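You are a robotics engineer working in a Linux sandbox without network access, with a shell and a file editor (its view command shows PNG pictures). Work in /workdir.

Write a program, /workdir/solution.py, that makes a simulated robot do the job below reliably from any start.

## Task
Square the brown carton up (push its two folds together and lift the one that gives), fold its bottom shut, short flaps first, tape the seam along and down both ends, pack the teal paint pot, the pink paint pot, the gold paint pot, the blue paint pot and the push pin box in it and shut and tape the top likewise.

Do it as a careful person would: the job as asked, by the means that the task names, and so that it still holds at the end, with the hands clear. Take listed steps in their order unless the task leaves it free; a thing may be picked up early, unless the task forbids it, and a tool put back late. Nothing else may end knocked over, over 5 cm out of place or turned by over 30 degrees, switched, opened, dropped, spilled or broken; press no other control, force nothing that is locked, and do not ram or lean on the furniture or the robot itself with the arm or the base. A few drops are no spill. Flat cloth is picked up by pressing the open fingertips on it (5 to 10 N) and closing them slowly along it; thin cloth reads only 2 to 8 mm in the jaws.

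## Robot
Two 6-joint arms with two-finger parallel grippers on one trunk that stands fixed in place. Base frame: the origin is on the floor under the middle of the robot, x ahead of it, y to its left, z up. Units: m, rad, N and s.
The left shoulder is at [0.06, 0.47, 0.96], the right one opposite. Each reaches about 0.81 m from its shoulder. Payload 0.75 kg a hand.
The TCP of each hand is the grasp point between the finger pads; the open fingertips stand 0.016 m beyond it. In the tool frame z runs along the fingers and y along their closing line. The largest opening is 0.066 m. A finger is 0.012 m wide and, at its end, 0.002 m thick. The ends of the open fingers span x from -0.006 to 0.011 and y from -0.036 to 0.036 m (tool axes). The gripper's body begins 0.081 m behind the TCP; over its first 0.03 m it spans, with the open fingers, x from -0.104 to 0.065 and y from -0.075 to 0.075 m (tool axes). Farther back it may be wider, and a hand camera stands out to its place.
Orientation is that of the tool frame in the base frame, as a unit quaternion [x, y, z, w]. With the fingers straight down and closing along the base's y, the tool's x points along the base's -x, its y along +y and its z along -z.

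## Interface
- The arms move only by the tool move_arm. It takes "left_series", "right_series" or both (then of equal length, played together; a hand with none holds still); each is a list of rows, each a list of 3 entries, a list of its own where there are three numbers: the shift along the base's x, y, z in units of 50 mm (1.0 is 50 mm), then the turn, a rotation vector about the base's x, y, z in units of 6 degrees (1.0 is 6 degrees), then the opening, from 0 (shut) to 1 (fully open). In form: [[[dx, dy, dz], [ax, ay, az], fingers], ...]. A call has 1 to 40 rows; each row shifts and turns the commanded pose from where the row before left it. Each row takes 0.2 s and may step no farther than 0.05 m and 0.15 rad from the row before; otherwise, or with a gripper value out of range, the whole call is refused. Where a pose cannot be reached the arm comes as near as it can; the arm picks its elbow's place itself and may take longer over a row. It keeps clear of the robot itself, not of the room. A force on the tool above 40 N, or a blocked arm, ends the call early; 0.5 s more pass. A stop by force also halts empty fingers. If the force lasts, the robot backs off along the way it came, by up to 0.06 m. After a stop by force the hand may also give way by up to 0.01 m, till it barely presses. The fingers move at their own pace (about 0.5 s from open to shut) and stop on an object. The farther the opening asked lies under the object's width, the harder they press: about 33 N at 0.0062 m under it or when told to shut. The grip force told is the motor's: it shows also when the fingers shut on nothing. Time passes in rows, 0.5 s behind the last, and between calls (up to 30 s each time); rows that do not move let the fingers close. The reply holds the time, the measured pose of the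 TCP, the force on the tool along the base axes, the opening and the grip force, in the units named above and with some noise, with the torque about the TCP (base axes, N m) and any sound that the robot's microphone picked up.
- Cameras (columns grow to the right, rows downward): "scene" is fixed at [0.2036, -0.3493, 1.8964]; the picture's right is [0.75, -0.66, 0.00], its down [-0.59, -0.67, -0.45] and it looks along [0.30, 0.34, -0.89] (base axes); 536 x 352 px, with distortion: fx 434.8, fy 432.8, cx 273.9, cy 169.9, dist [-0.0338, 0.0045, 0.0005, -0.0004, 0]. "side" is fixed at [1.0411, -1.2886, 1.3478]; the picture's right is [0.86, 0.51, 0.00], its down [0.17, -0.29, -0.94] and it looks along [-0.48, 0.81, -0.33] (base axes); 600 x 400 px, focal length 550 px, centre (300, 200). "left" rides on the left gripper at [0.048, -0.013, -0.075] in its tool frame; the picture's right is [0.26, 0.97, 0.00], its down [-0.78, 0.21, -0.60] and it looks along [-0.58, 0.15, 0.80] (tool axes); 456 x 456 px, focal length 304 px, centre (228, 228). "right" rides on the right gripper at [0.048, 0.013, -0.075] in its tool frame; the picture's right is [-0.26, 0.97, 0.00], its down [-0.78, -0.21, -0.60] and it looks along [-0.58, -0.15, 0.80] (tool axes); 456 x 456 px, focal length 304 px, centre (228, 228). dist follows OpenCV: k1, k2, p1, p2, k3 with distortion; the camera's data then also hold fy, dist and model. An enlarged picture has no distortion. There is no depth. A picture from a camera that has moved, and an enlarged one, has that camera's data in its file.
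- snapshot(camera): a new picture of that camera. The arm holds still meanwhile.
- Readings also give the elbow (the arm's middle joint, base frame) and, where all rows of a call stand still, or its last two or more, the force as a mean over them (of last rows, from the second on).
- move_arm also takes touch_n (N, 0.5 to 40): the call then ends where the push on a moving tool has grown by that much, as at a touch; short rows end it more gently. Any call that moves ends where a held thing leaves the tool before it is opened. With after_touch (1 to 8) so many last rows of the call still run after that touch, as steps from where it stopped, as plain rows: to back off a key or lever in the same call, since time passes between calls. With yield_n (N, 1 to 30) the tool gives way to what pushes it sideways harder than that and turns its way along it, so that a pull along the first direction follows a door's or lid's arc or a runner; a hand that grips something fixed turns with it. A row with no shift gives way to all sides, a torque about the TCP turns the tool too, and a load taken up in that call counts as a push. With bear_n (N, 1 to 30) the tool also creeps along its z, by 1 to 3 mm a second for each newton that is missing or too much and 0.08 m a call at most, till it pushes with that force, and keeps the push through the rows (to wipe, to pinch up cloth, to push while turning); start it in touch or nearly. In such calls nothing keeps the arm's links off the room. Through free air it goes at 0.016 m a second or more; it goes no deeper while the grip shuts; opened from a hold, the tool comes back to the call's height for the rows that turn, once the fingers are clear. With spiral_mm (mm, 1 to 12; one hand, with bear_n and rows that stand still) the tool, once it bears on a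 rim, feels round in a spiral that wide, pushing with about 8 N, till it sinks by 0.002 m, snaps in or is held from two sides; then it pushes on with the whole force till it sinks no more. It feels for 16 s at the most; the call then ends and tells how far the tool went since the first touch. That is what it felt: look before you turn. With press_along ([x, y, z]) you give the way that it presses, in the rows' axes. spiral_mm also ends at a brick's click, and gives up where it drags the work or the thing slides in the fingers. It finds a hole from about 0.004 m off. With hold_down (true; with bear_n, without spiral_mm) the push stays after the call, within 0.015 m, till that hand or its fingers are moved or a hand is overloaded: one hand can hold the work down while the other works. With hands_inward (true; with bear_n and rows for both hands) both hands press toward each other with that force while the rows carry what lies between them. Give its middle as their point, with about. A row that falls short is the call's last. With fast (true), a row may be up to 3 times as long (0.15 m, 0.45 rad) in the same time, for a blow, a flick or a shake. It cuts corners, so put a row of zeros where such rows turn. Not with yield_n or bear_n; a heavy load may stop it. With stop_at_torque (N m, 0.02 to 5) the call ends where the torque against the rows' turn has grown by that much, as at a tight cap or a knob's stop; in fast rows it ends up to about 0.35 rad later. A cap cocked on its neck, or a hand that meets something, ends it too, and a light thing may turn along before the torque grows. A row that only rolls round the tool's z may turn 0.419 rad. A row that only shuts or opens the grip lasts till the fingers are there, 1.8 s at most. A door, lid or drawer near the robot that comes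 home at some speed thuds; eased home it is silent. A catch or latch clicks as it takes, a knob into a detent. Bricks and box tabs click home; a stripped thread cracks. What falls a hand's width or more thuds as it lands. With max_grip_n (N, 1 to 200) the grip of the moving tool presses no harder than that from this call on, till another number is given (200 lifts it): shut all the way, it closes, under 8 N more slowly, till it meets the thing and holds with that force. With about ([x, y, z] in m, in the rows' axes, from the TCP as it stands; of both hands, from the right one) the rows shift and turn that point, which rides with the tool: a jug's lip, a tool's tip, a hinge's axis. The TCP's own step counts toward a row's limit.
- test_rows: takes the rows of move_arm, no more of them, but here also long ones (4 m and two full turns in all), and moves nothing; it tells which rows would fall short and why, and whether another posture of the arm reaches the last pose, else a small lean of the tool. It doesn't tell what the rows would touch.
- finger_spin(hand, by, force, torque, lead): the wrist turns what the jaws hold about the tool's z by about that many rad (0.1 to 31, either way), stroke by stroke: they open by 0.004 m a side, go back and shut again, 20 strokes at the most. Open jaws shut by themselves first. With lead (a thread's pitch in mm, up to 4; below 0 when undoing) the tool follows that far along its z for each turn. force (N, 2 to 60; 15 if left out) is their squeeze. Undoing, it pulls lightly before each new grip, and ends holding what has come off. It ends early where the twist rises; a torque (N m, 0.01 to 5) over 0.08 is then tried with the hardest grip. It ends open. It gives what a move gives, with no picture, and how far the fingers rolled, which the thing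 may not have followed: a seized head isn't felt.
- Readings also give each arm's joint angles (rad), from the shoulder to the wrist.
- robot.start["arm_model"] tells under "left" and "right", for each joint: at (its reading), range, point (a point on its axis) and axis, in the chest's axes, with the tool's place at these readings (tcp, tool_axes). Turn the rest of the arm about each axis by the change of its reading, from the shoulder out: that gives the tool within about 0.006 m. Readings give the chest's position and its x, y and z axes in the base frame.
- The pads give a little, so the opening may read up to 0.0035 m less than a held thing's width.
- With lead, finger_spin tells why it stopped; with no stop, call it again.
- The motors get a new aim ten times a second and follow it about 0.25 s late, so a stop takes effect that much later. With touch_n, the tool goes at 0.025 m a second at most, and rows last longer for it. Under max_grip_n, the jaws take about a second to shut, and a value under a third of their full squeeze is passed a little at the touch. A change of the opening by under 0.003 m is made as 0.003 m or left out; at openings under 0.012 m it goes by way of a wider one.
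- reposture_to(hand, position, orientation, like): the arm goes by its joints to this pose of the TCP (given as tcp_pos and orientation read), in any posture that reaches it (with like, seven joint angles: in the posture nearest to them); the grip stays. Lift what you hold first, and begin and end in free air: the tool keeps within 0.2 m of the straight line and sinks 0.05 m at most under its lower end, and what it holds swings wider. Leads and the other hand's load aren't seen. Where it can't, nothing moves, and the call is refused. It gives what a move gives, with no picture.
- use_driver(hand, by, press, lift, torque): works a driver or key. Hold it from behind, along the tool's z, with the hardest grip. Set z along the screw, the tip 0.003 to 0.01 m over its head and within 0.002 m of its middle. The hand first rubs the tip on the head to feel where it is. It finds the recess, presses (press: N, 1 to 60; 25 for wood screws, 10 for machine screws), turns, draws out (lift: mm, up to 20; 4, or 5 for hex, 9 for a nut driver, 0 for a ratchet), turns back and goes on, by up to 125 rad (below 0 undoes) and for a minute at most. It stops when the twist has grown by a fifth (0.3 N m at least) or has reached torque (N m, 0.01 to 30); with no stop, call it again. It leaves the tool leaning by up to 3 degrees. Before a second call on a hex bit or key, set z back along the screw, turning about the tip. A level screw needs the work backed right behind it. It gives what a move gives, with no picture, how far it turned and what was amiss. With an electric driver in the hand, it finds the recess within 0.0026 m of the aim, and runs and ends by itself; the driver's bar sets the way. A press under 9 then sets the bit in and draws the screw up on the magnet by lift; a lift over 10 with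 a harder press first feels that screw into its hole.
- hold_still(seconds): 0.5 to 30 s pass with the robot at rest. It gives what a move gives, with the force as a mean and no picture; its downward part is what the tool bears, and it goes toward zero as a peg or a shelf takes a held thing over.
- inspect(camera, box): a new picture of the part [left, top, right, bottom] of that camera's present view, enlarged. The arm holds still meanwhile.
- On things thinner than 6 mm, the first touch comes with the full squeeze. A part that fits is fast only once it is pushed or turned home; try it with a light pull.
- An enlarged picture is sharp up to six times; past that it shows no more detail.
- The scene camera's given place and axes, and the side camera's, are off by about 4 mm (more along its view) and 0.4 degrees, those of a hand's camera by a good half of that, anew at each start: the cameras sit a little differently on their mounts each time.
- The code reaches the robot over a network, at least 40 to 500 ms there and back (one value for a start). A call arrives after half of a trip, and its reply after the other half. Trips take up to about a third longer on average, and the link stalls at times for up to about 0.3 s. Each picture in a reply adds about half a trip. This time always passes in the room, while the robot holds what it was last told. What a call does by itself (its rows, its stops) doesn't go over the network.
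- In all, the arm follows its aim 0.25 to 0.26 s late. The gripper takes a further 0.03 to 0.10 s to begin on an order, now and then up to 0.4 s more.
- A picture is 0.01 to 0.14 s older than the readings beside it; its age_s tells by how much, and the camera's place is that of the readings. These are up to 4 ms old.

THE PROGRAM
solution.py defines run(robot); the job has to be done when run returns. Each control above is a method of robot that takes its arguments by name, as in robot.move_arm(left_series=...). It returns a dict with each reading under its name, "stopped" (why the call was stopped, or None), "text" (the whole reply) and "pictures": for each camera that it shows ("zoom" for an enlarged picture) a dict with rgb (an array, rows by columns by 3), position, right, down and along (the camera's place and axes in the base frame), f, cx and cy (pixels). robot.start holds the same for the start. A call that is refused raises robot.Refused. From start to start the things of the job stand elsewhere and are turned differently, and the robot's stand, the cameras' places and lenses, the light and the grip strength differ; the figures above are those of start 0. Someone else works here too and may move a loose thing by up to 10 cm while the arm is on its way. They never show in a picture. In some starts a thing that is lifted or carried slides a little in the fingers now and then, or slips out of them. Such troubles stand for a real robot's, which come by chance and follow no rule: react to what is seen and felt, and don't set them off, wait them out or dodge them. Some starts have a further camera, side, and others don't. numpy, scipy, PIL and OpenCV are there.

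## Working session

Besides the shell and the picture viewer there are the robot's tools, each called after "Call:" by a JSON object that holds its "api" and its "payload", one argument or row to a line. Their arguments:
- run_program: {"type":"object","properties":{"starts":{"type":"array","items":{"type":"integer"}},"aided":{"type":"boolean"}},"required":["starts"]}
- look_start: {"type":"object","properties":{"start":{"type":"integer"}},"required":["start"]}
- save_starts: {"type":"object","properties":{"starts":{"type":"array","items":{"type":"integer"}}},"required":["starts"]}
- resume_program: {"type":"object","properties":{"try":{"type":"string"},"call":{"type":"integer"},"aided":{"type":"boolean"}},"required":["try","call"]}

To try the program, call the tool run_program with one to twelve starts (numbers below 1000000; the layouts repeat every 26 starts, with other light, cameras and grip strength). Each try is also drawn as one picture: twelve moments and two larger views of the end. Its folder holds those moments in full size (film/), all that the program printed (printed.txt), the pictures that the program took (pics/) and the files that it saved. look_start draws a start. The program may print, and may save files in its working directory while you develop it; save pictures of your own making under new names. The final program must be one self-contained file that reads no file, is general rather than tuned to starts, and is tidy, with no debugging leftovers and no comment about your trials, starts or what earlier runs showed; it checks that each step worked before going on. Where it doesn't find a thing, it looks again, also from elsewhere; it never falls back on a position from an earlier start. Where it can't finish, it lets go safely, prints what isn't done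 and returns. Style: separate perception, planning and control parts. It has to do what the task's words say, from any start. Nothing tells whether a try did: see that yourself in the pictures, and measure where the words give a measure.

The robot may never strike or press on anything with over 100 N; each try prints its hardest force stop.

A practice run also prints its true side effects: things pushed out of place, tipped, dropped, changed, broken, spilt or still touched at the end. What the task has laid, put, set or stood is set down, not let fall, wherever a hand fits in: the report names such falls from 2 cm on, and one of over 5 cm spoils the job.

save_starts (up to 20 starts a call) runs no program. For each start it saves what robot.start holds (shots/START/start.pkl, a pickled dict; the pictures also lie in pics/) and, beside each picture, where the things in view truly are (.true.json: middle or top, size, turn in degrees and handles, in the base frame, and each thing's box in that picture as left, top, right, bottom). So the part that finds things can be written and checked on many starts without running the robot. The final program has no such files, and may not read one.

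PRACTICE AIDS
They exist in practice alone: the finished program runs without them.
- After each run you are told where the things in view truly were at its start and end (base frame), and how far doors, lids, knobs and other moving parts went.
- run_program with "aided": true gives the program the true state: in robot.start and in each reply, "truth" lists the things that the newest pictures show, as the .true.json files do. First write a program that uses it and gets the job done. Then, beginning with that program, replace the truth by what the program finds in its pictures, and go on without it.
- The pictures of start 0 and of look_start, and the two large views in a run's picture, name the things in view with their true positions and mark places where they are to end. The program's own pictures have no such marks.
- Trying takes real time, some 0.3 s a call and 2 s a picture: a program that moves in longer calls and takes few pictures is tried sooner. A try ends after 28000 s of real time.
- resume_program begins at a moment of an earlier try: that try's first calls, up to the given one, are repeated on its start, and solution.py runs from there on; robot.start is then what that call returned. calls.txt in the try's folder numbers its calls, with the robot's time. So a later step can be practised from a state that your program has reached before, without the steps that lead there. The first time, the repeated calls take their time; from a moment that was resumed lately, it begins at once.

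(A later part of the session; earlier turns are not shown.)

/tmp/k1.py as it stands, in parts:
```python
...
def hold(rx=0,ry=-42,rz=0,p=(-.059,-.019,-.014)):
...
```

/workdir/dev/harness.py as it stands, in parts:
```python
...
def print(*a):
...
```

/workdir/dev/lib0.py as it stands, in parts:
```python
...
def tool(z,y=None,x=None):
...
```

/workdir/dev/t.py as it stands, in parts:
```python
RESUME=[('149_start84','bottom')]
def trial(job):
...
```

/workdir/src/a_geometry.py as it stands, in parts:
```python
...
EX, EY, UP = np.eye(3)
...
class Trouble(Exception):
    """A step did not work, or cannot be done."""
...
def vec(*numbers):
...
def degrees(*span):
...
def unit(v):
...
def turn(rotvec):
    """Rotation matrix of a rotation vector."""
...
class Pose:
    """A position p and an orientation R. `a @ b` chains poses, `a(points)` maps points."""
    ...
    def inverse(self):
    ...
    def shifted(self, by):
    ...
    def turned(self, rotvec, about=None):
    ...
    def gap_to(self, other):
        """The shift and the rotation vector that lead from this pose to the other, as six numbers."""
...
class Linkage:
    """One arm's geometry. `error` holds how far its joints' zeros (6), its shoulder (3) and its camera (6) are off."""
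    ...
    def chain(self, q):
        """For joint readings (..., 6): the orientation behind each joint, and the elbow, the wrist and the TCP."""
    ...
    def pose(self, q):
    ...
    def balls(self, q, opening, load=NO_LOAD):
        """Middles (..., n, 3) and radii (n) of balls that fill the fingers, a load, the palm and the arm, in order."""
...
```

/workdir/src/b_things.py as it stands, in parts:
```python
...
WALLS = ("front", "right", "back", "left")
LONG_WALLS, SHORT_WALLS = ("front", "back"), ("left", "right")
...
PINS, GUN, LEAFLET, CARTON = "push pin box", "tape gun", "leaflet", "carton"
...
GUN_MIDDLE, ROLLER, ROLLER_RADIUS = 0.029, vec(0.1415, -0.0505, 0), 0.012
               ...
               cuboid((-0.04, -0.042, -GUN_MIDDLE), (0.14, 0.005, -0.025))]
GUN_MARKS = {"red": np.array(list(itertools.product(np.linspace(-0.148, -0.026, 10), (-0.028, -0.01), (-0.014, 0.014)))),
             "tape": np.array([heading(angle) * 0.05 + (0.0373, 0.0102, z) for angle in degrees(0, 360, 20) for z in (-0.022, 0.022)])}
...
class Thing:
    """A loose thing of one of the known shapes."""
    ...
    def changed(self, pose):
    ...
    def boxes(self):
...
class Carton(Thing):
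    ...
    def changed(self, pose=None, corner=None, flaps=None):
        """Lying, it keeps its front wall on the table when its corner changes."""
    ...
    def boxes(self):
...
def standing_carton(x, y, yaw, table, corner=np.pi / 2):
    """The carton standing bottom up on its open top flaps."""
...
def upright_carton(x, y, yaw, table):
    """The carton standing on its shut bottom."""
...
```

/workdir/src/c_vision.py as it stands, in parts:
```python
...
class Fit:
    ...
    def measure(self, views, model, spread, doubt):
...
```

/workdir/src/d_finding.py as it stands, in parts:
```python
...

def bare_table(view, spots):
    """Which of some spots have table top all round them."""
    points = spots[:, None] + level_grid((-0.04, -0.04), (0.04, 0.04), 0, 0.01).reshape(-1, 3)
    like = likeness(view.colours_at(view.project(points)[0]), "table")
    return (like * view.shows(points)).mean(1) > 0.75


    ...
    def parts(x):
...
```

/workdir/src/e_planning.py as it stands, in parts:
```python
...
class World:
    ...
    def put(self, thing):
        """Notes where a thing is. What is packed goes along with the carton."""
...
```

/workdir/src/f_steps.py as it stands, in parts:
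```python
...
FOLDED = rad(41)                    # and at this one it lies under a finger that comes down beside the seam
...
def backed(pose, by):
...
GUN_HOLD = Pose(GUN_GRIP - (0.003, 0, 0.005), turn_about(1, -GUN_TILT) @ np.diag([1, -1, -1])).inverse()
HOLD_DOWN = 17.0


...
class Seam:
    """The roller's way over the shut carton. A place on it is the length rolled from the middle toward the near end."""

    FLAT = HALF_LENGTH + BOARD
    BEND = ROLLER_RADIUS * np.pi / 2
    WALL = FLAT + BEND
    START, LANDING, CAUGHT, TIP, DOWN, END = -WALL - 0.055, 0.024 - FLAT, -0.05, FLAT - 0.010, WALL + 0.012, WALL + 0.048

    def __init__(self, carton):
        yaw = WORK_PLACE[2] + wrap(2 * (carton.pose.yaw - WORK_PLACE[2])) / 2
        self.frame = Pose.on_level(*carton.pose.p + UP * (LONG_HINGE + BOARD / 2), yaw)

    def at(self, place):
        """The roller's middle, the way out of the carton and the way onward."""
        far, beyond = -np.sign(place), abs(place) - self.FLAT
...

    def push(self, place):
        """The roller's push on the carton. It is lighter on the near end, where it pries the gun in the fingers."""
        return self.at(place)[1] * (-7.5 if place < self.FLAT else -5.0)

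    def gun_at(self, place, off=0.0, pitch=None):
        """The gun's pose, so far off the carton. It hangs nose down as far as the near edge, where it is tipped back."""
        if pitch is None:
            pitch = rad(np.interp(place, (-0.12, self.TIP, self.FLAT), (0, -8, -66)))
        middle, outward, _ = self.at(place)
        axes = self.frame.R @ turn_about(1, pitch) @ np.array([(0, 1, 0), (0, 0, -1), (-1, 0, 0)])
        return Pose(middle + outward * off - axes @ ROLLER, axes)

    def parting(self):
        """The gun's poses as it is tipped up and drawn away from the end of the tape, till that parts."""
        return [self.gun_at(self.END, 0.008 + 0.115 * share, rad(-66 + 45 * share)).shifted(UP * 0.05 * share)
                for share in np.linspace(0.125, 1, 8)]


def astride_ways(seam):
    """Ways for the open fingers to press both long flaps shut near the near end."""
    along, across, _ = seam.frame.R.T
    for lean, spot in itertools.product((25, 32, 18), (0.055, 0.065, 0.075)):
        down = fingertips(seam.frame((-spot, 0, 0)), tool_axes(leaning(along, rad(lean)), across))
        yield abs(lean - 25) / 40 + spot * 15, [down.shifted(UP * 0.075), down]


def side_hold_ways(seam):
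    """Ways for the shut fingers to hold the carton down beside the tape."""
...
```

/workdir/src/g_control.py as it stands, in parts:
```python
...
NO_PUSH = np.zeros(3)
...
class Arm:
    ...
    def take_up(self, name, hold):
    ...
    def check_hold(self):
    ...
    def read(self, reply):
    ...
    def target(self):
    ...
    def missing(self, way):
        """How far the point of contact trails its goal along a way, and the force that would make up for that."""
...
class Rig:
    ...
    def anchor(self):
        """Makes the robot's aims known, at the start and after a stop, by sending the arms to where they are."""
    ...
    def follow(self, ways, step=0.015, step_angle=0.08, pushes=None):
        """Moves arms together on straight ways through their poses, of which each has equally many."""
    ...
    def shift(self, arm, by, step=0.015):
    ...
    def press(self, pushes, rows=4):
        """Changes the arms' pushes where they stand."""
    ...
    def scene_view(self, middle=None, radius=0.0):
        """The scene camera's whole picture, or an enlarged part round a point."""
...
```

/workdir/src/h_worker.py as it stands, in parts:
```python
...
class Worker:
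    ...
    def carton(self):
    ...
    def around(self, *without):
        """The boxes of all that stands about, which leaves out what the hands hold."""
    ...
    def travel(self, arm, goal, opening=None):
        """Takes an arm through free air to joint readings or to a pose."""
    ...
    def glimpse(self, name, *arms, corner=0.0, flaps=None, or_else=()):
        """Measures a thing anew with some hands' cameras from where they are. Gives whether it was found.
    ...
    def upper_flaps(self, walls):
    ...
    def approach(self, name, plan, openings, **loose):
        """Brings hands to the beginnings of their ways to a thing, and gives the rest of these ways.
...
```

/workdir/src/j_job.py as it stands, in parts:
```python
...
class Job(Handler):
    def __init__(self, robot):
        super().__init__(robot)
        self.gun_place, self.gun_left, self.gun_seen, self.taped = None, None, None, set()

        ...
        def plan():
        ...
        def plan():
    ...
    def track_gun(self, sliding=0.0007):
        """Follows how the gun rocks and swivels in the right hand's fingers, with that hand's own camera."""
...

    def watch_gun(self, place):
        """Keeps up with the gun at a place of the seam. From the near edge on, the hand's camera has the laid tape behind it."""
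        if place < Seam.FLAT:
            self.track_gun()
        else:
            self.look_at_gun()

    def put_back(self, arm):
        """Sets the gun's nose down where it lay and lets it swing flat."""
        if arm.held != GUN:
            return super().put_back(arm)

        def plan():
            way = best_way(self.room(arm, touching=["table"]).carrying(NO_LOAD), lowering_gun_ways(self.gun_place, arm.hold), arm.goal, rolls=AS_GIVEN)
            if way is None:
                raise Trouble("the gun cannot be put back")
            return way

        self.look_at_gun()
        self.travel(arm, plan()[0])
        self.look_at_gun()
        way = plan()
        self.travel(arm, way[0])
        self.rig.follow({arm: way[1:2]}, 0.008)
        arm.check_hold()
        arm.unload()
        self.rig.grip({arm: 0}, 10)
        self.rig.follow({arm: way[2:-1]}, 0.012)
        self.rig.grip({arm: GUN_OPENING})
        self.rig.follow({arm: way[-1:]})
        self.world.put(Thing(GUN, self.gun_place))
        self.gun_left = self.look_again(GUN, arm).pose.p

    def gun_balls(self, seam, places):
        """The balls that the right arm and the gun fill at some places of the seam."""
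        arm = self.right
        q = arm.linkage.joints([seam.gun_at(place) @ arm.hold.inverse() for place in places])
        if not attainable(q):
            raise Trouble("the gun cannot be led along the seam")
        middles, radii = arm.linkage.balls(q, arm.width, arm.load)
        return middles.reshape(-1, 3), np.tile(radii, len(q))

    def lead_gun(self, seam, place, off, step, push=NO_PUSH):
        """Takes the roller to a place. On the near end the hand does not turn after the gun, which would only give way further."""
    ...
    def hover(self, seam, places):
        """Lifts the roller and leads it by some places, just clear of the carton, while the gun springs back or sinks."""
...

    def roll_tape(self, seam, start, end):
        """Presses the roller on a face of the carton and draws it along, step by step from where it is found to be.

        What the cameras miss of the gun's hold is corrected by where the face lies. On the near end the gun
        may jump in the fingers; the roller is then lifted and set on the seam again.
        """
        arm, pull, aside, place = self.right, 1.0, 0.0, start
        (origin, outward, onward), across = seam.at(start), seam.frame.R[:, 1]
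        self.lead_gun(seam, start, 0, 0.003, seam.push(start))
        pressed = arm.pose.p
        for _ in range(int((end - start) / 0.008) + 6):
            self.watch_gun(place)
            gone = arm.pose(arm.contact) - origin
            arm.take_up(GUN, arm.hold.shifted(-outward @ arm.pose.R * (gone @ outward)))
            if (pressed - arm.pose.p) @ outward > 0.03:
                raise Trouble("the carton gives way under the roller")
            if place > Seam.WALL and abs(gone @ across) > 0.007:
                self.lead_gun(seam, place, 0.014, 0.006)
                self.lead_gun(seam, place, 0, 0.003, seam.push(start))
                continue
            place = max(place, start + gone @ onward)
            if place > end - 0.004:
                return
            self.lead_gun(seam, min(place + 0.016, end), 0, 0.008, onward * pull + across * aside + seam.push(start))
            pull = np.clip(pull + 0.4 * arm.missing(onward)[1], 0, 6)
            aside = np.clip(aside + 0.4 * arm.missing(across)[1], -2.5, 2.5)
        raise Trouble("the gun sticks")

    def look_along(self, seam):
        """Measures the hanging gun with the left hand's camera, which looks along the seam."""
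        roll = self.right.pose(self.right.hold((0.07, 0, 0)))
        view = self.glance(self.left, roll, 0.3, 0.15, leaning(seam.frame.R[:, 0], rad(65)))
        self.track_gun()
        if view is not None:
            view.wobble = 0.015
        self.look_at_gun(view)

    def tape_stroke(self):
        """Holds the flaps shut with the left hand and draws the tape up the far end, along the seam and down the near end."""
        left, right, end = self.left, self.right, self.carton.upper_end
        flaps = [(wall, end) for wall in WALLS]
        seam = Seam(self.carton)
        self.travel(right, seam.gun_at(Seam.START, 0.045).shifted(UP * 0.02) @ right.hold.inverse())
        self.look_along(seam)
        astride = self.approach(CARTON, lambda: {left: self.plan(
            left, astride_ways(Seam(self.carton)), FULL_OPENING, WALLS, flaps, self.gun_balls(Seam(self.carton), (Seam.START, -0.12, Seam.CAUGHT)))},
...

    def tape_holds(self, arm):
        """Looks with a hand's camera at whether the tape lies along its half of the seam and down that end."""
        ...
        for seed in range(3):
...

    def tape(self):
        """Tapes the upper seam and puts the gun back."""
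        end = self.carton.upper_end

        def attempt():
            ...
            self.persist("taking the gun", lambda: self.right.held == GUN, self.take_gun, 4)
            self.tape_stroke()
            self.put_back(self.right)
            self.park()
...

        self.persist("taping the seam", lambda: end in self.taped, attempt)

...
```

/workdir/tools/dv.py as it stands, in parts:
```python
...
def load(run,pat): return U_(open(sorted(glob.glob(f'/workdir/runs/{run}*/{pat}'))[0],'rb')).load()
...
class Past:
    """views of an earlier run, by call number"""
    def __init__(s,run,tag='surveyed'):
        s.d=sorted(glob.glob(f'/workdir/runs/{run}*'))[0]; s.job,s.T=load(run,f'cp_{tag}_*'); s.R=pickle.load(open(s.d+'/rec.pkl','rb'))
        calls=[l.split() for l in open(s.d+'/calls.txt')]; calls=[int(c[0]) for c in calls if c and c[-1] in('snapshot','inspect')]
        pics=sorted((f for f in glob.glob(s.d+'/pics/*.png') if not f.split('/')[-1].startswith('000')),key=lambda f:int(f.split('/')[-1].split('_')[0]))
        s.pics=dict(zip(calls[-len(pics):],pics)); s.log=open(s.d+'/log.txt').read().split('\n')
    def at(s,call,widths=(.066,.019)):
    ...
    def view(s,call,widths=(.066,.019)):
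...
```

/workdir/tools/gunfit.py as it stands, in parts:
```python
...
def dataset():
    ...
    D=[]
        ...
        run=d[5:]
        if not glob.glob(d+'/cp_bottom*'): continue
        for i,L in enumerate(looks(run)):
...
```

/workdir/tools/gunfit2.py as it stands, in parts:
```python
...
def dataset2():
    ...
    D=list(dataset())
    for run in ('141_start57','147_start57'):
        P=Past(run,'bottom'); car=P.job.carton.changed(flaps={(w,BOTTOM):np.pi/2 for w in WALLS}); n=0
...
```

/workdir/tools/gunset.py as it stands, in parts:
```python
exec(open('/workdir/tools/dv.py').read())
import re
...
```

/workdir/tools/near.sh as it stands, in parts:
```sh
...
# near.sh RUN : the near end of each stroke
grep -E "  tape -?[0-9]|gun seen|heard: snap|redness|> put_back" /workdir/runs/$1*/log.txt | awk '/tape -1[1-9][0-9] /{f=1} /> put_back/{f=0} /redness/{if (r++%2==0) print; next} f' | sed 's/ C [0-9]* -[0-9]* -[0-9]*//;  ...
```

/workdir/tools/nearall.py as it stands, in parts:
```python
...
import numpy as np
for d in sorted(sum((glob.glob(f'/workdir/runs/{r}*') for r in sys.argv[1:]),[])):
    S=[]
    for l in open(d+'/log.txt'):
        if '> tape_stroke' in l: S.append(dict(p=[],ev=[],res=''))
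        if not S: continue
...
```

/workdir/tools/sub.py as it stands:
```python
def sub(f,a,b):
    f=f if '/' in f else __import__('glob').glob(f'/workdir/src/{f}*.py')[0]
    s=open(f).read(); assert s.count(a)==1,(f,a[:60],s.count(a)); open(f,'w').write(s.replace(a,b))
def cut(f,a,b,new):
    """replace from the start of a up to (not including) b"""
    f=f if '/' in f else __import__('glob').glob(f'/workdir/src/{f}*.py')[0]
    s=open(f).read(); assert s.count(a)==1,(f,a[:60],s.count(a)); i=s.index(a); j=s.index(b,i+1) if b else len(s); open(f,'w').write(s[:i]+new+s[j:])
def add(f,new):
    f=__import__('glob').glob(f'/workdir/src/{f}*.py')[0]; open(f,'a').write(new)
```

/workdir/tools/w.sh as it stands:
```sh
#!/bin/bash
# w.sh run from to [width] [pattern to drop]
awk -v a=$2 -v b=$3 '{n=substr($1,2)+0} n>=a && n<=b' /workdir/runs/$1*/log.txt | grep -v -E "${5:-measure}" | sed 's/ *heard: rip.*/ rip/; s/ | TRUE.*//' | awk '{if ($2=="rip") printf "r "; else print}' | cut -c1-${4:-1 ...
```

View /workdir/view/m.png

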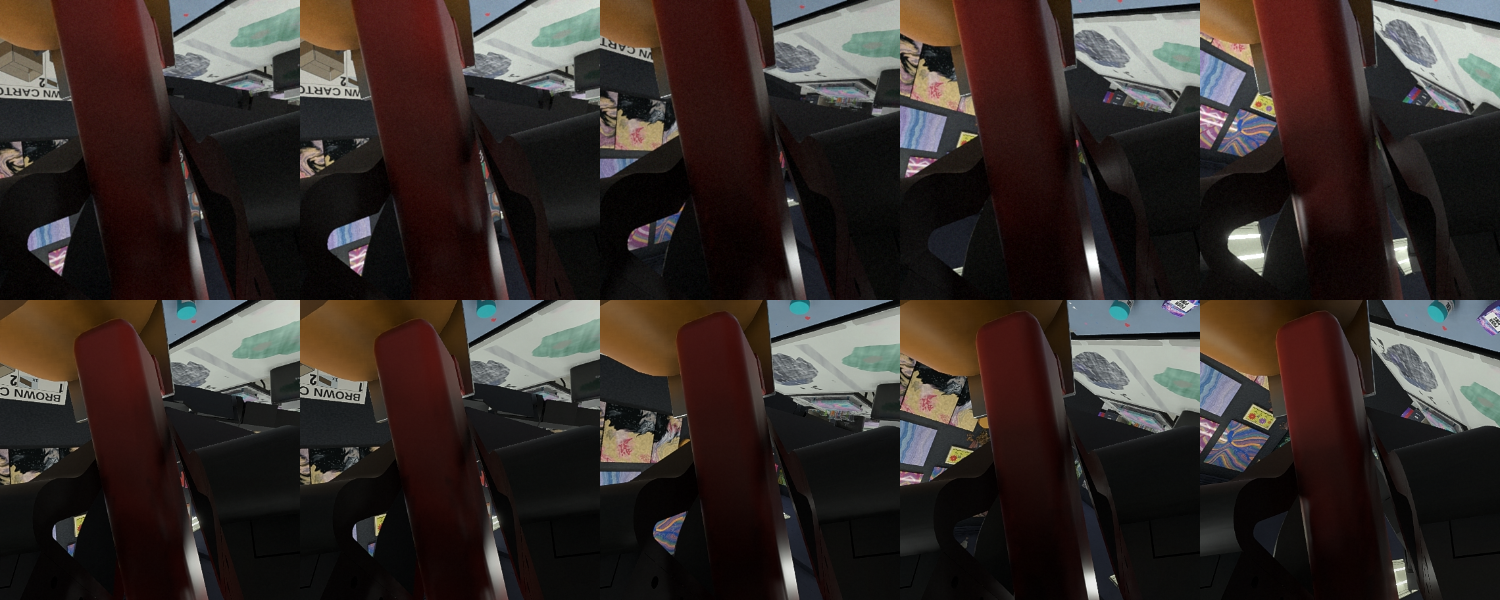

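```bash
cd /workdir; cat > tools/nearset.py <<'E'
exec(open('/workdir/tools/dv.py').read())
import re,copy
def holdof(v): return Pose(vec(*v[:3])/1e3, turn(np.radians(v[3:]))@np.diag([1.,-1,-1])).inverse()
def nearset(runs=None):
    if runs is None: return pickle.load(open('/tmp/nearset.pkl','rb'))
    D=[]
    for d in sorted(sum((glob.glob(f'/workdir/runs/{r}*') for r in runs),[])):
        run=d.split('/')[-1]; S=[]
        src=run if glob.glob(d+'/cp_bottom*') else {'150':'149_start84','148':'141_start57','147':'141_start57'}[run[:3]]
        P=Past.__new__(Past); P.d=d; P.R=pickle.load(open(d+'/rec.pkl','rb')); P.job,_=load(src,'cp_bottom_*')
        calls=[l.split() for l in open(d+'/calls.txt')]; calls=[int(c[0]) for c in calls if c and c[-1] in('snapshot','inspect')]
        pics=sorted((f for f in glob.glob(d+'/pics/*.png') if not f.split('/')[-1].startswith('000')),key=lambda f:int(f.split('/')[-1].split('_')[0]))
        P.pics=dict(zip(calls[-len(pics):],pics))
        for l in open(d+'/log.txt'):
            if '> tape_stroke' in l: S.append(dict(p={},seen=[],on=1))
            if not S: continue
            if '> put_back' in l or 'trouble' in l: S[-1]['on']=0
            if not S[-1]['on']: continue
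            m=re.match(r'#(\d+)\s+tape (\S+) (\S+) (\S+) (\S+) \| T (\S+) (\S+) (\S+) psi (\S+) C (\S+) (\S+) (\S+)',l)
            if m:
                v=[float(x) for x in m.groups()]; s=-1 if v[11]>90 else 1; S[-1]['p'][int(v[0])]=(vec(*v[1:4]),vec(v[5]*s,v[6]*s,v[7]),v[9:12])
            m=re.match(r'#(\d+) gun seen None \| hold (.*) rot (.*) EST (.*) rot (.*) fit',l)
            if m: S[-1]['seen'].append((int(m.group(1)),*[holdof([float(x) for x in (m.group(k)+' '+m.group(k+1)).split()]) for k in (2,4)]))
        for n,s in enumerate(S):
            if len(s['seen'])<5: continue
            L=[]
            for i,(c,t,e) in enumerate(s['seen'][2:]):
                if c-1 not in s['p']: continue
                v=P.view(c); v.rgb=np.float16(v.rgb); tool=P.job.right.pose; est,tr,(cx,cy,yaw)=s['p'][c-1]
                top=yaw>90; car=(upright_carton(cx/1e3,cy/1e3,rad(yaw),.74) if top else standing_carton(cx/1e3,cy/1e3,rad(yaw),.74,np.pi/2))
                car=car.changed(flaps={(w,car.upper_end):np.pi/2 for w in WALLS})
                L.append(dict(call=c,view=v,tool=tool,true=t,est=e,err=(tr-est)/1e3,pos=tr,around=car.boxes(),frame=Seam(car).frame))
            D.append((run[-11:]+'.%d'%n,L))
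    pickle.dump(D,open('/tmp/nearset.pkl','wb')); return D
E
cat > /tmp/a.py <<'E'
exec(open('/workdir/tools/nearset.py').read())
np.set_printoptions(precision=0,suppress=True,linewidth=200)
D=nearset(['149_','150_','148_','147_'])
for n,L in D:
    a=L[2]['true']; out=[]
    for l in L[3:7]:
        g=a.gap_to(l['true']); r=a.R.T@g[3:]; sh=l['true'].p-turn(g[3:])@a.p
        if np.abs(r).max()>.04: out.append('%s %s'%(np.degrees(r),sh*1e3))
    if out: print(n,' | '.join(out[:3]))
E
python3 /tmp/a.py; ls -la /tmp/nearset.pkl
```

```text
147_start57.0 [ 9. -7. -0.] [ 1. -1. -1.] | [ 9. -7.  0.] [ 1. -1. -1.]
147_start57.1 [ 13. -10.  -2.] [ 3. -3.  2.] | [ 13. -10.  -2.] [ 1. -2. -1.] | [ 13. -10.  -2.] [ 2. -3. -0.]
148_start57.0 [ 1. -4.  2.] [-1. -0.  0.] | [ 1. -5.  5.] [-2.  0.  1.] | [-1. -7.  9.] [-3. -0. -1.]
148_start57.1 [ 13. -10.  -2.] [ 2. -3.  0.] | [ 13. -10.  -2.] [ 2. -2.  1.] | [ 13. -10.  -3.] [ 1. -2. -0.]
149_start78.0 [ 1. -2. -2.] [1. 0. 1.] | [ 1. -3. -3.] [1. 0. 1.] | [ 1. -3. -3.] [0. 0. 1.]
149_start78.1 [ 2. -4. -4.] [ 1. -0.  2.] | [ 2. -4. -5.] [ 2. -1.  1.] | [ 3. -4. -5.] [1. 1. 2.]
149_start79.0 [-0.  0. -3.] [1. 1. 0.] | [ 0. -0. -3.] [ 1.  0. -0.] | [ 1. -0. -3.] [-0.  0. -0.]
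149_start79.1 [ 1. -1. -3.] [ 0. -1. -0.] | [ 2. -2. -3.] [ 1. -1.  1.] | [ 2. -2. -2.] [ 1. -1.  1.]
149_start80.0 [ 3. -2. -1.] [-0. -1. -1.] | [ 3. -2. -1.] [ 0. -1.  1.]
149_start80.1 [ 4. -4.  0.] [ 1. -1.  0.] | [ 8. -7.  1.] [ 1. -1.  0.] | [ 9. -9.  2.] [ 1. -1.  1.]
149_start80.2 [-0. -2.  7.] [-1.  0. -0.]
149_start80.3 [12. -9. -2.] [ 1. -3.  0.] | [12. -9. -1.] [ 1. -2. -0.] | [12. -9. -2.] [ 1. -1.  0.]
149_start81.0 [ 3. -3. -1.] [ 1.  0. -0.] | [ 6. -5. -2.] [ 1. -1. -0.] | [ 11. -10.  -2.] [ 2. -1. -1.]
149_start83.1 [ 4. -3. -2.] [ 0.  0. -1.] | [12. -9. -1.] [ 2. -1. -0.] | [11. -9. -1.] [ 2. -1. -1.]
149_start84.1 [ 3. -2. -1.] [-0. -1.  0.]
149_start85.0 [ 1. -2. -2.] [ 0. -0.  1.] | [ 1. -1. -3.] [-0. -1. -0.] | [ 2. -2. -3.] [-0. -1.  0.]
149_start85.1 [ 1. -1. -3.] [ 1. -1.  1.]
149_start87.0 [ 1. -3. -2.] [-1. -0.  0.] | [ 2. -3. -2.] [-1. -1.  0.] | [ 2. -3. -3.] [ 0. -1.  1.]
149_start91.0 [ 1. -1. -2.] [ 0. -1. -1.]
149_start91.1 [ 2. -3. -3.] [ 1. -1. -0.] | [ 3. -3. -3.] [ 1. -1. -0.] | [ 4. -5. -3.] [ 1. -2.  1.]
149_start92.0 [-1. -0.  4.] [2. 1. 0.] | [-1. -0.  6.] [1. 2. 0.]
149_start92.1 [-3.  0.  6.] [2. 2. 0.] | [-6. -1.  8.] [ 3. -0.  1.]
150_start84.0 [ 9. -8. -3.] [ 2. -1.  2.] | [ 12. -10.  -4.] [ 0. -2.  1.] | [ 12. -10.  -5.] [-0. -2.  1.]
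-rw-r--r-- 1 agent agent 278766657 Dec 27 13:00 /tmp/nearset.pkl
```

```bash
cd /workdir; cat >> tools/nearset.py <<'E'
def anchor_of(L,rng):
    l=L[0]; g=l['tool']@l['true']; e=-l['frame'].R@np.clip(l['err'],-.014,.014); r=g(ROLLER)-l['tool'].p
    p=g.turned(np.cross(r,e)/(r@r)+unit(r)*rng.normal(0,.025),l['tool'].p).shifted(unit(r)*(unit(r)@e))
    return l['tool'].inverse()@p
def score(est,verbose=0):
    D=nearset(); H=[]; C=[]; t0=time.time()
    for j,(n,L) in enumerate(D):
        A=anchor_of(L,np.random.default_rng(j)); last=A
        for i,l in enumerate(L):
            if i>7 or (i>2 and l['pos'][0]>-114): break
            v=copy.copy(l['view']); v.rgb=np.float32(v.rgb)
            last=l['tool'].inverse()@est(v,Thing(GUN,l['tool']@A),Thing(GUN,l['tool']@last),l['tool'],l['around'],i>2)
            e=l['frame'].R.T@((l['tool']@l['true'])(ROLLER)-(l['tool']@last)(ROLLER))*1e3
            if i>=1: (C if i>2 else H).append(e)
            if verbose and i>=1 and np.abs(e*(1,1.5,1 if i<3 else .6)).max()>verbose: print('   ',n,l['call'],i,e.round())
    print(' | '.join(' '.join('%.1f±%.1f(%.0f)'%(e[:,k].mean(),e[:,k].std(),np.abs(e[:,k]).max()) for k in range(3)) for e in map(np.array,(H,C))),'t',round(time.time()-t0))
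def pried(shift=.003,swivel=.04,pitch=.02,mode=.15,shares=(0,.25,.5,.75,1),pen=0,again=0,roll=.02):
    def est(v,anchor,last,tool,around,contact):
        pry=anchor.pose.R@np.radians((12,-9.5,-2))
        def fit(g):
            T=[pry*mode,g.pose.R[:,0]*roll,g.pose.R[:,1]*swivel,g.pose.R[:,2]*pitch]
            S=np.array([np.r_[a*shift,0,0,0] for a in np.eye(3)]+[np.r_[np.cross(a,g.pose.p-tool.p),a] for a in T])
            return measure([v],g,around,S)
        F=[fit(anchor.changed(anchor.pose.turned(pry*k,tool.p))) for k in (shares if contact else (0,))]
        g,f=max(F,key=lambda r:r[1].merit)
        return g.pose if f.matched>12 else last.pose
    return est
E
cat > /tmp/a.py <<'E'
exec(open('/workdir/tools/nearset.py').read())
score(lambda v,a,l,*r:a.pose)
score(pried(),10)
E
python3 /tmp/a.py
```

```text
2.9±4.3(12) 5.7±6.1(16) -0.3±5.7(18) | -2.3±5.6(17) -3.7±12.2(40) -5.9±7.9(31) t 0
    147_start57.0 439 1 [ -6.  12. -15.]
    147_start57.0 441 2 [ -8.   3. -17.]
    147_start57.0 445 4 [ -8.   8. -19.]
    147_start57.0 447 5 [ -7.   7. -18.]
    149_start80.1 1005 6 [11. -2. 18.]
    149_start80.1 1007 7 [14. -1. 27.]
    149_start80.2 1166 4 [14. -2. 32.]
    149_start80.3 1309 1 [ -4.  -5. -15.]
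    149_start80.3 1311 2 [ -4.  -5. -17.]
    149_start80.3 1321 6 [ -5.  -7. -15.]
    149_start85.0 446 1 [2. 7. 0.]
    149_start85.0 450 3 [-1.  8. -5.]
    149_start85.0 453 4 [-1.  9. -5.]
    149_start85.0 455 5 [-2.  8. -7.]
    149_start85.1 1022 5 [ -7.   7. -10.]
    149_start87.2 1193 1 [-5. 11. -1.]
    149_start87.2 1195 2 [-5. 11. -1.]
    149_start87.2 1197 3 [-6. 11. -3.]
    149_start87.2 1199 4 [-6. 12. -3.]
    149_start87.2 1201 5 [-8. 15. -5.]
    149_start87.2 1204 6 [-7. 11. -5.]
    149_start87.2 1207 7 [-5. 10. -2.]
    149_start89.0 448 1 [  4.  -5. -15.]
    149_start89.0 450 2 [  2.  -5. -16.]
    149_start91.1 1001 6 [ -0. -14.   0.]
    149_start91.1 1004 7 [ -9. -23.  -7.]
1.9±3.7(9) 1.7±3.6(12) -0.3±5.6(17) | 0.2±4.8(14) 1.9±4.7(23) -3.0±7.5(32) t 17
```

```bash
cd /workdir; cat > /tmp/a.py <<'E'
exec(open('/workdir/tools/nearset.py').read())
D0=nearset(); D1=[d for d in D0 if d[0] not in('147_start57.0','149_start80.3','149_start89.0','149_start80.1','149_start80.2','148_start57.0')]
nearset=lambda:D1
for kw in eval(sys.argv[1]):
    print(kw,end=' '); score(pried(**kw),kw.pop('v',0) if 0 else float(sys.argv[2]))
E
(python3 /tmp/a.py "[dict(),dict(swivel=.07),dict(swivel=.07,roll=.04),dict(swivel=.06,pitch=.03),dict(swivel=.06,shift=.002)]" 0 > /tmp/o1 &  python3 /tmp/a.py "[dict(swivel=.06,mode=.3),dict(swivel=.06,shares=np.linspace(-.1,1.1,8)),dict(swivel=.06,shift=.0045),dict(swivel=.1,mode=.1)]" 0 > /tmp/o2; wait); cat /tmp/o1 /tmp/o2 | cut -c1-220 | grep -v '^ *[-0-9. ]*\])}'
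```

```text
{} 2.3±3.6(9) 2.2±3.0(10) 0.9±2.8(8) | 0.0±4.1(10) 2.1±3.5(13) -2.9±4.2(11) t 15
{'swivel': 0.07} 2.3±3.6(10) 1.6±3.0(10) 1.0±2.9(8) | -0.1±4.0(10) 1.6±3.4(14) -3.0±4.2(11) t 15
{'swivel': 0.07, 'roll': 0.04} 2.2±3.5(10) 1.4±2.7(8) 1.0±2.8(8) | -0.0±4.0(10) 1.8±3.6(13) -3.0±4.2(11) t 15
{'swivel': 0.06, 'pitch': 0.03} 2.0±3.5(9) 1.9±3.0(10) 0.7±2.8(8) | -0.1±4.0(10) 1.5±3.4(14) -3.0±4.2(11) t 15
{'swivel': 0.06, 'shift': 0.002} 2.6±3.7(10) 1.9±3.3(10) 1.0±2.8(8) | 0.2±4.2(10) 1.5±4.3(24) -3.0±4.2(11) t 15
{'swivel': 0.06, 'mode': 0.3} 2.2±3.4(10) 2.1±2.7(8) 0.9±2.8(8) | -0.1±4.1(10) 1.8±3.6(12) -3.0±4.3(12) t 15
{'swivel': 0.06, 'shares': array([-0.1  ,  0.071,  0.243,  0.414,  0.586,  0.757,  0.929,  1.1  ])} 2.3±3.6(10) 1.8±3.0(10) 1.0±2.8(8) | -0.1±4.1(9) 1.8±3.7(15) -3.0±4.3(11) t 22
{'swivel': 0.06, 'shift': 0.0045} 1.8±3.0(9) 1.8±2.2(7) 0.9±3.0(8) | -0.1±4.0(10) 1.6±3.2(13) -2.8±4.2(11) t 16
{'swivel': 0.1, 'mode': 0.1} 2.2±3.5(10) 0.8±3.3(12) 1.0±3.0(8) | -0.1±4.0(10) 1.3±3.3(14) -2.9±4.2(11) t 15
```

```bash
cd /workdir; grep -h "out of reach" runs/149_start87/log.txt runs/149_start80/log.txt | cut -c1-420;  tools/w.sh 149_start87 1038 1048 190 | sed 's/gun seen None | hold/SEEN/; s/   */ /g; s/ C [0-9]* -[0-9]* / /' | cut -c1-125; cat > /tmp/a.py <<'E'
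exec(open('/workdir/tools/dv.py').read())
import re
np.set_printoptions(precision=3,suppress=True,linewidth=200)
for run in sorted(glob.glob('/workdir/runs/149_*')):
    R=[r for r in pickle.load(open(run+'/rec.pkl','rb')) if r[1]=='right']
    T={int(l.split()[0][1:]) for l in open(run+'/log.txt') if re.match(r'#\d+\s+tape -1[1-4]\d \S+ -',l)}
    B={int(l.split()[0][1:]) for l in open(run+'/log.txt') if 'out of reach' in l}
    lk=Linkage('right'); best=None
    for r in R:
        if r[0] in T or any(0<=b-r[0]<=2 for b in B):
            m,rad_=lk.balls(r[4],.019); k=np.argmin(np.hypot(m[:,0],np.maximum(np.abs(m[:,1])-.05,0))-rad_); val=np.hypot(m[k,0],max(abs(m[k,1])-.05,0))-rad_[k]
            if r[0] not in T: print('  blocked',run[-7:],r[0],lk.pose(r[4]).p,r[4],m[k],round(val,3))
            if best is None or val<best[0]: best=(round(val,3),r[0],lk.pose(r[4]).p,r[4],m[k])
    print(run[-7:],*best)
E
python3 /tmp/a.py; grep -n "BODY\|body\|trunk" src/*.py
```

```text
#1047 trouble with taping the seam: right hand out of reach, approached as far as the arm can: row 1 (row 1: the arm would meet the robot's body; short by 0.008 m and 0.017 rad)
#1169 trouble with taping the seam: right hand out of reach, approached as far as the arm can: row 1 (row 1: the arm would meet the robot's body; short by 0.011 m and 0.017 rad)
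#1038 SEEN -62.1 -19.7 -23.3 rot 5.6 -38.0 0.3 EST -55.2 -21.8 -22.0 rot 6.5 -37.0 1.7 fit 70 88
r #1039 tape -121 -0 -16 18 | T 125 -3 -22 psi -71 148 sw 1.1/0.5 grip -13/12
#1040 SEEN -60.2 -20.8 -22.8 rot 5.5 -37.6 2.3 EST -54.7 -21.8 -21.6 rot 5.5 -36.8 1.9 fit 76 88
#1041 tape -121 1 -27 18 | T 125 -4 -35 psi -71 148 sw 1.1/0.3 grip -13/12
#1042 SEEN -61.6 -20.4 -22.5 rot 5.2 -37.5 2.7 EST -55.9 -22.2 -21.1 rot 5.3 -36.7 2.2 fit 64 72
#1043 tape -121 2 -28 18 | T 124 -3 -32 psi -72 148 sw 0.3/-0.1 grip -15/14
#1044 SEEN -62.0 -21.3 -22.2 rot 4.5 -37.0 2.3 EST -55.9 -22.6 -20.7 rot 5.2 -36.5 2.1 fit 61 68
#1047 trouble with taping the seam: right hand out of reach, approached as far as the arm can: row 1 (row 1: the arm would me
#1047 > back_off 
start78 -0.045 402 [0.173 0.123 1.033] [ 1.696  0.634  1.318 -1.602  1.197  0.842] [ 0.003 -0.015  1.073]
start79 -0.047 581 [0.18  0.117 1.005] [ 1.697  0.725  1.283 -1.624  1.306  0.746] [ 0.001 -0.003  1.039]
  blocked start80 1167 [0.171 0.129 0.889] [ 1.686  0.889  1.411 -1.831  1.19   1.055] [ 0.007 -0.016  0.936] -0.041
start80 -0.048 1317 [0.165 0.153 0.971] [ 1.696  0.8    1.249 -1.69   1.158  0.801] [0.    0.005 1.011]
start81 -0.042 1148 [0.179 0.12  0.935] [ 1.688  0.809  1.378 -1.718  1.243  0.983] [ 0.006 -0.011  0.979]
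start82 -0.039 933 [0.186 0.12  0.97 ] [ 1.68   0.766  1.341 -1.691  1.263  0.858] [ 0.009 -0.007  1.007]
start83 -0.043 947 [0.162 0.153 0.947] [ 1.711  0.89   1.156 -1.646  1.233  0.831] [-0.003 -0.026  1.011]
start84 -0.045 641 [0.178 0.131 1.039] [ 1.692  0.689  1.205 -1.573  1.248  0.693] [0.003 0.001 1.074]
start85 -0.047 1023 [0.171 0.132 0.926] [ 1.699  0.85   1.279 -1.625  1.219  0.915] [-0.001  0.003  0.98 ]
  blocked start87 1045 [0.188 0.134 0.903] [ 1.68   0.991  1.171 -1.708  1.338  0.911] [0.006 0.018 0.935] -0.042
start87 -0.042 1202 [0.159 0.147 0.962] [ 1.716  0.861  1.242 -1.779  1.273  0.951] [-0.004 -0.036  1.009]
start89 -0.047 992 [0.176 0.119 0.953] [ 1.698  0.777  1.34  -1.633  1.246  0.84 ] [ 0.001 -0.007  1.002]
start91 -0.047 999 [0.179 0.139 0.968] [ 1.692  0.857  1.184 -1.668  1.299  0.797] [0.001 0.015 0.998]
start92 -0.046 562 [0.174 0.13  1.027] [ 1.708  0.78   1.15  -1.656  1.366  0.642] [-0.    -0.033  1.061]
```

```bash
cd /workdir; tools/w.sh 149_start92 568 590 230 | sed 's/gun seen None | hold/SEEN/; s/   */ /g' | cut -c1-200; python3 tools/z.py 149_start92 'pics/*zoom.png' 4 0.6 569 590
```

```text
#568 tape -105 4 -7 22 | T -42 35 12 psi -87 C 423 -52 -31 sw 1.8/-4.8 grip 43/37
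#569 SEEN -61.7 -17.4 -19.6 rot 1.5 -39.4 -8.2 EST -16.5 -24.3 -20.7 rot 12.9 -32.2 -0.4 fit 30 75
#570 tape -105 1 -15 23 | T -25 23 11 psi -88 C 423 -52 -31 sw -0.3/-5.4 grip 40/36
#571 SEEN -62.5 -19.0 -19.6 rot 3.0 -37.8 -10.7 EST -1.6 -20.8 -19.1 rot 12.5 -32.3 -0.1 fit 28 66
#571 trouble with taping the seam: the carton gives way under the roller
#571 > back_off 
#575 heard: snap 
#575 tape -134 5 10 20 | T -45 23 12 psi -79 C 424 -50 -31 sw 0.9/-4.2 grip 37/36
#575 > put_back right
#576 SEEN -60.7 -18.4 -19.6 rot 6.2 -37.7 -5.4 EST 13.1 -16.7 -20.1 rot 12.5 -32.3 -0.1 fit 34 87
r #579 SEEN -59.2 -16.6 -17.2 rot 5.4 -40.9 -1.9 EST 13.1 -16.7 -20.1 rot 12.5 -32.3 -0.1 fit 24 104
#588 > take_stock 
[]
```

View /workdir/view/m.png

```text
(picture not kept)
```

```bash
cd /workdir; PYTHONPATH=tools python3 - <<'E'
from sub import *
sub('f',"FLAT - 0.010, WALL + 0.012","FLAT - 0.013, WALL + 0.012")
cut('f',"    def push(self, place):","    def gun_at(","")
cut('f',"    def parting(self):","def astride_ways(",'''    def parting(self, tool, roller):
        """The tool's poses as the gun is drawn away from the near end and tipped up, till the tape parts."""
        along, across, _ = self.frame.R.T
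        return [tool.turned(across * rad(45) * share, roller).shifted((UP * 0.05 - along * 0.11) * share - along * 0.012)
                for share in np.linspace(0, 1, 9)]


''')
sub('f',"HOLD_DOWN = 17.0\n","HOLD_DOWN, ROLLING = 17.0, 7.5      # the pushes of the left hand on the carton, and of the roller\n")
sub('b',"GUN_MARKS = {","PRYING = np.radians((12, -9.5, -2))     # how a push on the roller of the tipped gun may turn it in the fingers, in its own axes\nGUN_MARKS = {")
sub('d',"def bare_table(",'''def measure_pried(view, gun, tool, around, shares):
    """Fits the tipped gun to a view from above, which tells little of its height. It may be pried by one of some shares."""
    turns = np.vstack([PRYING / 4, np.diag([0.04, 0.07, 0.02])]) @ gun.pose.R.T
    slips = np.block([[np.eye(3) * 0.004, np.zeros((3, 3))], [np.cross(turns, gun.pose.p - tool.p), turns]])
    guesses = [gun.changed(gun.pose.turned(gun.pose.R @ PRYING * share, tool.p)) for share in shares]
    return max((measure([view], guess, around, slips) for guess in guesses), key=lambda result: result[1].merit)


def bare_table(''')
cut('j',"    def watch_gun(self, place):","    def put_back(",'''    def watch_gun(self, place, shares=(0,)):
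        """Keeps up with the gun at a place of the seam. From the near edge on, the scene camera sees it better than the hand's."""
        arm = self.right
        if place < Seam.FLAT:
            self.track_gun()
            self.gun_hanging = arm.hold
            return
        arm.check_hold()
        gun = Thing(GUN, arm.pose @ self.gun_hanging)
        gun, fit = measure_pried(self.rig.scene_view(gun.pose((0.03, 0, 0)), 0.22), gun, arm.pose, self.around(), shares)
        if fit.matched > 12:
            arm.take_up(GUN, arm.pose.inverse() @ gun.pose)

''')
sub('j',"self.gun_place, self.gun_left, self.gun_seen, self.taped = None, None, None, set()",
'''self.gun_place = self.gun_left = None       # where the gun belongs, and where it was last laid down
        self.gun_seen = self.gun_hanging = None     # its hold as the hand's camera sees it, and before the near end
        self.taped = set()''')
cut('j',"    def roll_tape(self","    def look_along(",'''    def roll_tape(self, seam, start, end, force=ROLLING):
        """Presses the roller on a face of the carton and draws it along, step by step from where it is found to be.

        What the cameras miss of the gun's hold is corrected by where the face lies. On the near end the gun
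        may jump in the fingers; the roller is then lifted and set on the seam again.
        """
        arm, pull, aside, place = self.right, 1.0, 0.0, start
        (origin, outward, onward), across = seam.at(start), seam.frame.R[:, 1]
        self.lead_gun(seam, start, 0, 0.003, -outward * force)
        pressed = arm.pose.p
        for _ in range(int((end - start) / 0.008) + 6):
            self.watch_gun(place, np.linspace(0, 1, 5))
            gone = arm.pose(arm.contact) - origin
            astray = place > Seam.WALL and abs(gone @ across) > 0.007
            if (pressed - arm.pose.p) @ outward > 0.03:
                raise Trouble("the carton gives way under the roller")
            if start + gone @ onward > end - 0.004 and not astray:
                return
            arm.take_up(GUN, arm.hold.shifted(-outward @ arm.pose.R * (gone @ outward)))
            if astray:
                self.lead_gun(seam, place, 0.014, 0.006)
                self.lead_gun(seam, place, 0, 0.003, -outward * force)
                continue
            place = max(place, start + gone @ onward)
            self.lead_gun(seam, min(place + 0.016, end), 0, 0.008, onward * pull + across * aside - outward * force)
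            pull = np.clip(pull + 0.4 * arm.missing(onward)[1], 0, 6)
            aside = np.clip(aside + 0.4 * arm.missing(across)[1], -2.5, 2.5)
        raise Trouble("the gun sticks")

''')
cut('j',"    def tape_stroke(self):","    def tape_holds(",'''    @contextlib.contextmanager
    def holding_down(self, way):
        """The left hand holds the carton down. After a mishap the gun is lifted till the tape parts, before that hand lets go."""
        left, right = self.arms
        self.rig.follow({left: way}, 0.008, pushes={left: -UP * 8})
        self.rig.press({left: -UP * HOLD_DOWN})
        self.world.put(self.carton.changed(flaps={(wall, self.carton.upper_end): np.pi / 2 for wall in WALLS}))
        self.glimpse(CARTON, left, corner=0.02)
        try:
            yield Seam(self.carton)
        except Trouble:
            right.take_up(GUN, self.gun_seen)
            self.rig.press({left: -UP * HOLD_DOWN, right: NO_PUSH})
            self.rig.shift(right, UP * 0.12)
            raise
        self.rig.press({left: NO_PUSH})
        self.rig.follow({left: [backed(left.target, 0.04)]})

    def tape_stroke(self, last_push):
        """Holds the flaps shut with the left hand and draws the tape up the far end, along the seam and down the near end."""
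        left, right, end = self.left, self.right, self.carton.upper_end
        flaps = [(wall, end) for wall in WALLS]
        seam = Seam(self.carton)
        self.travel(right, seam.gun_at(Seam.START, 0.045).shifted(UP * 0.02) @ right.hold.inverse())
        self.look_along(seam)
        astride = self.approach(CARTON, lambda: {left: self.plan(
            left, astride_ways(Seam(self.carton)), FULL_OPENING, WALLS, flaps, self.gun_balls((Seam.START, -0.12, Seam.CAUGHT)))},
            FULL_OPENING, flaps={(wall, end): 0.1 for wall in LONG_WALLS})[left]
        if min(self.upper_flaps(LONG_WALLS)) < FOLDED - rad(3) or np.linalg.norm(Seam(self.carton).frame.p - seam.frame.p) > 0.015:
            raise Trouble("the carton does not stand ready for taping")
        with self.holding_down(astride) as seam:
            self.hover(seam, [Seam.START - 0.008])
            self.roll_tape(seam, Seam.START, -Seam.WALL - 0.006)
            self.hover(seam, np.linspace(-Seam.WALL, Seam.LANDING, 6))
            self.roll_tape(seam, Seam.LANDING, Seam.CAUGHT)

        self.look_along(seam)
        above, beside = self.plan(left, side_hold_ways(seam), 0, WALLS, flaps,
                                  self.gun_balls((*np.linspace(Seam.CAUGHT, Seam.TIP, 5), Seam.FLAT, Seam.END)))
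        self.travel(left, above, 0)
        with self.holding_down([beside]) as seam:
            self.hover(seam, [Seam.CAUGHT])
            self.roll_tape(seam, Seam.CAUGHT, Seam.TIP)
            self.hover(seam, [*np.linspace(Seam.TIP, Seam.FLAT, 5), Seam.FLAT + Seam.BEND / 2, Seam.DOWN])
            with contextlib.suppress(Trouble):
                self.roll_tape(seam, Seam.DOWN, Seam.END, last_push)
            clear, *parting = seam.parting(right.target, right.target(right.contact))
            self.rig.follow({left: [left.target], right: [clear]}, 0.004, pushes={left: -UP * HOLD_DOWN, right: NO_PUSH})
            self.rig.follow({right: parting}, 0.012)

''')
sub('j','''    def gun_balls(self, seam, places):
        """The balls that the right arm and the gun fill at some places of the seam."""
        arm = self.right
''','''    def gun_balls(self, places):
        """The balls that the right arm and the gun fill at some places of the seam."""
        arm, seam = self.right, Seam(self.carton)
''')
sub('j','''        """Tapes the upper seam and puts the gun back."""
        end = self.carton.upper_end
''','''        """Tapes the upper seam and puts the gun back. The near end, where the gun is pried, is first pressed more lightly."""
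        end, last_pushes = self.carton.upper_end, itertools.chain([6.5], itertools.repeat(8.0))
''')
sub('j',"self.tape_stroke()\n","self.tape_stroke(next(last_pushes))\n")
sub('j','lambda: end in self.taped, attempt)','lambda: end in self.taped, attempt, 4)')
E
sed -n 195,256p src/f_steps.py; tools/w.sh 149_start79 815 842 200 | cut -c1-180
```

```text
def holding_ways(carton, wall, steps):
    """Ways for open fingers to hold both short flaps down near a long wall for so many steps, and to leave them."""
    along, inward = carton.wall_frame(wall).R.T[:2]
    point = carton.pose.p - inward * 0.027 + UP * (SHORT_HINGE - 0.010)
    for lean, roll in itertools.product((0, -5, 5, -10), (0, -7, 7, -14, 14)):
        down = fingertips(point, tool_axes(leaning(inward, rad(lean)), along) @ turn_about(2, rad(roll)))
        yield abs(lean) / 40 + abs(roll) / 25, [backed(down, 0.075)] + [down] * steps + [backed(down, 0.075)]


def overturned(carton, table, sense):
    """The carton's states as it is slid straight, lifted, rolled over about the line through its long walls and set down."""
    straight = carton.slid(*(STAND_PLACE[:2] - carton.pose.p[:2]), wrap(2 * (PACK_PLACE[2] - carton.pose.yaw)) / 2).pose
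    raised = Pose((*STAND_PLACE[:2], table + 0.185), straight.R)
    rolling = [raised.turned(raised.R[:, 1] * sense * angle) for angle in degrees(0, 181, 20)]
    down = Pose(upright_carton(*PACK_PLACE, table).pose.p, rolling[-1].R)
    return [carton.changed(pose) for pose in [carton.pose, straight] + rolling + [down.shifted(UP * 0.025), down]]


def clamping_ways(cartons, wall):
    """Ways for the open fingertips to bear on a long wall through a row of states. Leant much, they would not lift it."""
    lifted = cartons[0].upper_end != cartons[-1].upper_end
    for sliding, landing, aside in itertools.product(np.radians((12, 24, 36)), np.radians((12, 16)[:1 + lifted]), (0, 0.012, -0.012, 0.024, -0.024)):
        poses = []
        for carton in cartons:
            frame = carton.wall_frame(wall)
            lean = frame.R[2, 2] * (sliding if not (lifted and poses) else landing if frame.R[2, 2] < 0 else rad(8))
            tip = frame((aside, -BOARD - 0.006 * abs(math.sin(lean)), -0.01))
            poses.append(fingertips(tip, frame.R @ turn_about(0, -lean) @ tool_axes(EY, EX)))
        yield (sliding + 2 * landing) / 3 + 12 * abs(aside), [backed(poses[0], 0.035), backed(poses[0], 0.008)] + poses + [backed(poses[-1], 0.035)]


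POT_CORNER = 0.074                  # how far from the carton's middle the pots are to stand, along its length


def entries(pose):
    """Poses above the open carton from which the tool may go straight to a pose within."""
    for slant in (0, 0.5, 1):
        way = UP + level(pose.R[:, 2] / pose.R[2, 2]) * slant
        yield pose.shifted(way * 0.19)


def packing_ways(carton, name, hold):
    """Ways to lower a held thing into the carton: a pot toward a corner, the pin box into the middle."""
    if name == PINS:
        places = itertools.product((0,), (0, 0.012, -0.012, 0.024, -0.024), degrees(0, 360, 12))
    else:
        turns = np.radians((22, -22, 30, -30, 38, -38)) - math.atan2(hold.R[1, 1], hold.R[1, 0])
        places = itertools.product((0.036, -0.036, 0.041, -0.041), (0.033, -0.033), np.r_[turns, turns + np.pi])
    for (along, across, yaw), tilt in itertools.product(places, (0, 6, -6)):
        foot = carton.floor @ Pose.on_level(along, across, 0.025 * math.sin(rad(abs(tilt))), yaw)
        down = foot @ hold.inverse()
        down = down.turned(down.R[:, 1] * rad(tilt), foot.p)
        for above in entries(down):
            yield abs(tilt) / 6, [above, down]


def nudging_ways(carton, pot):
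    """Ways for the shut fingers to go down beside a packed pot and, opening there, to push it on into its corner."""
    floor = carton.floor
    along = floor.inverse()(pot.pose.p)[0]
    outward = floor.R[:, 0] * np.sign(along)
    for lean, side in itertools.product(degrees(12, 37, 4), (1, -1)):
#821 > put_in push pin box
#829 trouble with packing the push pin box: the push pin box has been moved
#829 > back_off 
#836 > take_stock 
#839 stock EST corner 88.3 bT=-19 bB=89 fT=-25 fB=90 lT=1 lB=90 rT=90 rB=90 front 394.1 -73.5 791.4 yaw 178.8
#839 > put_in push pin box
#839 trouble with packing the push pin box: there is no room for the push pin box
#839 > back_off 
```

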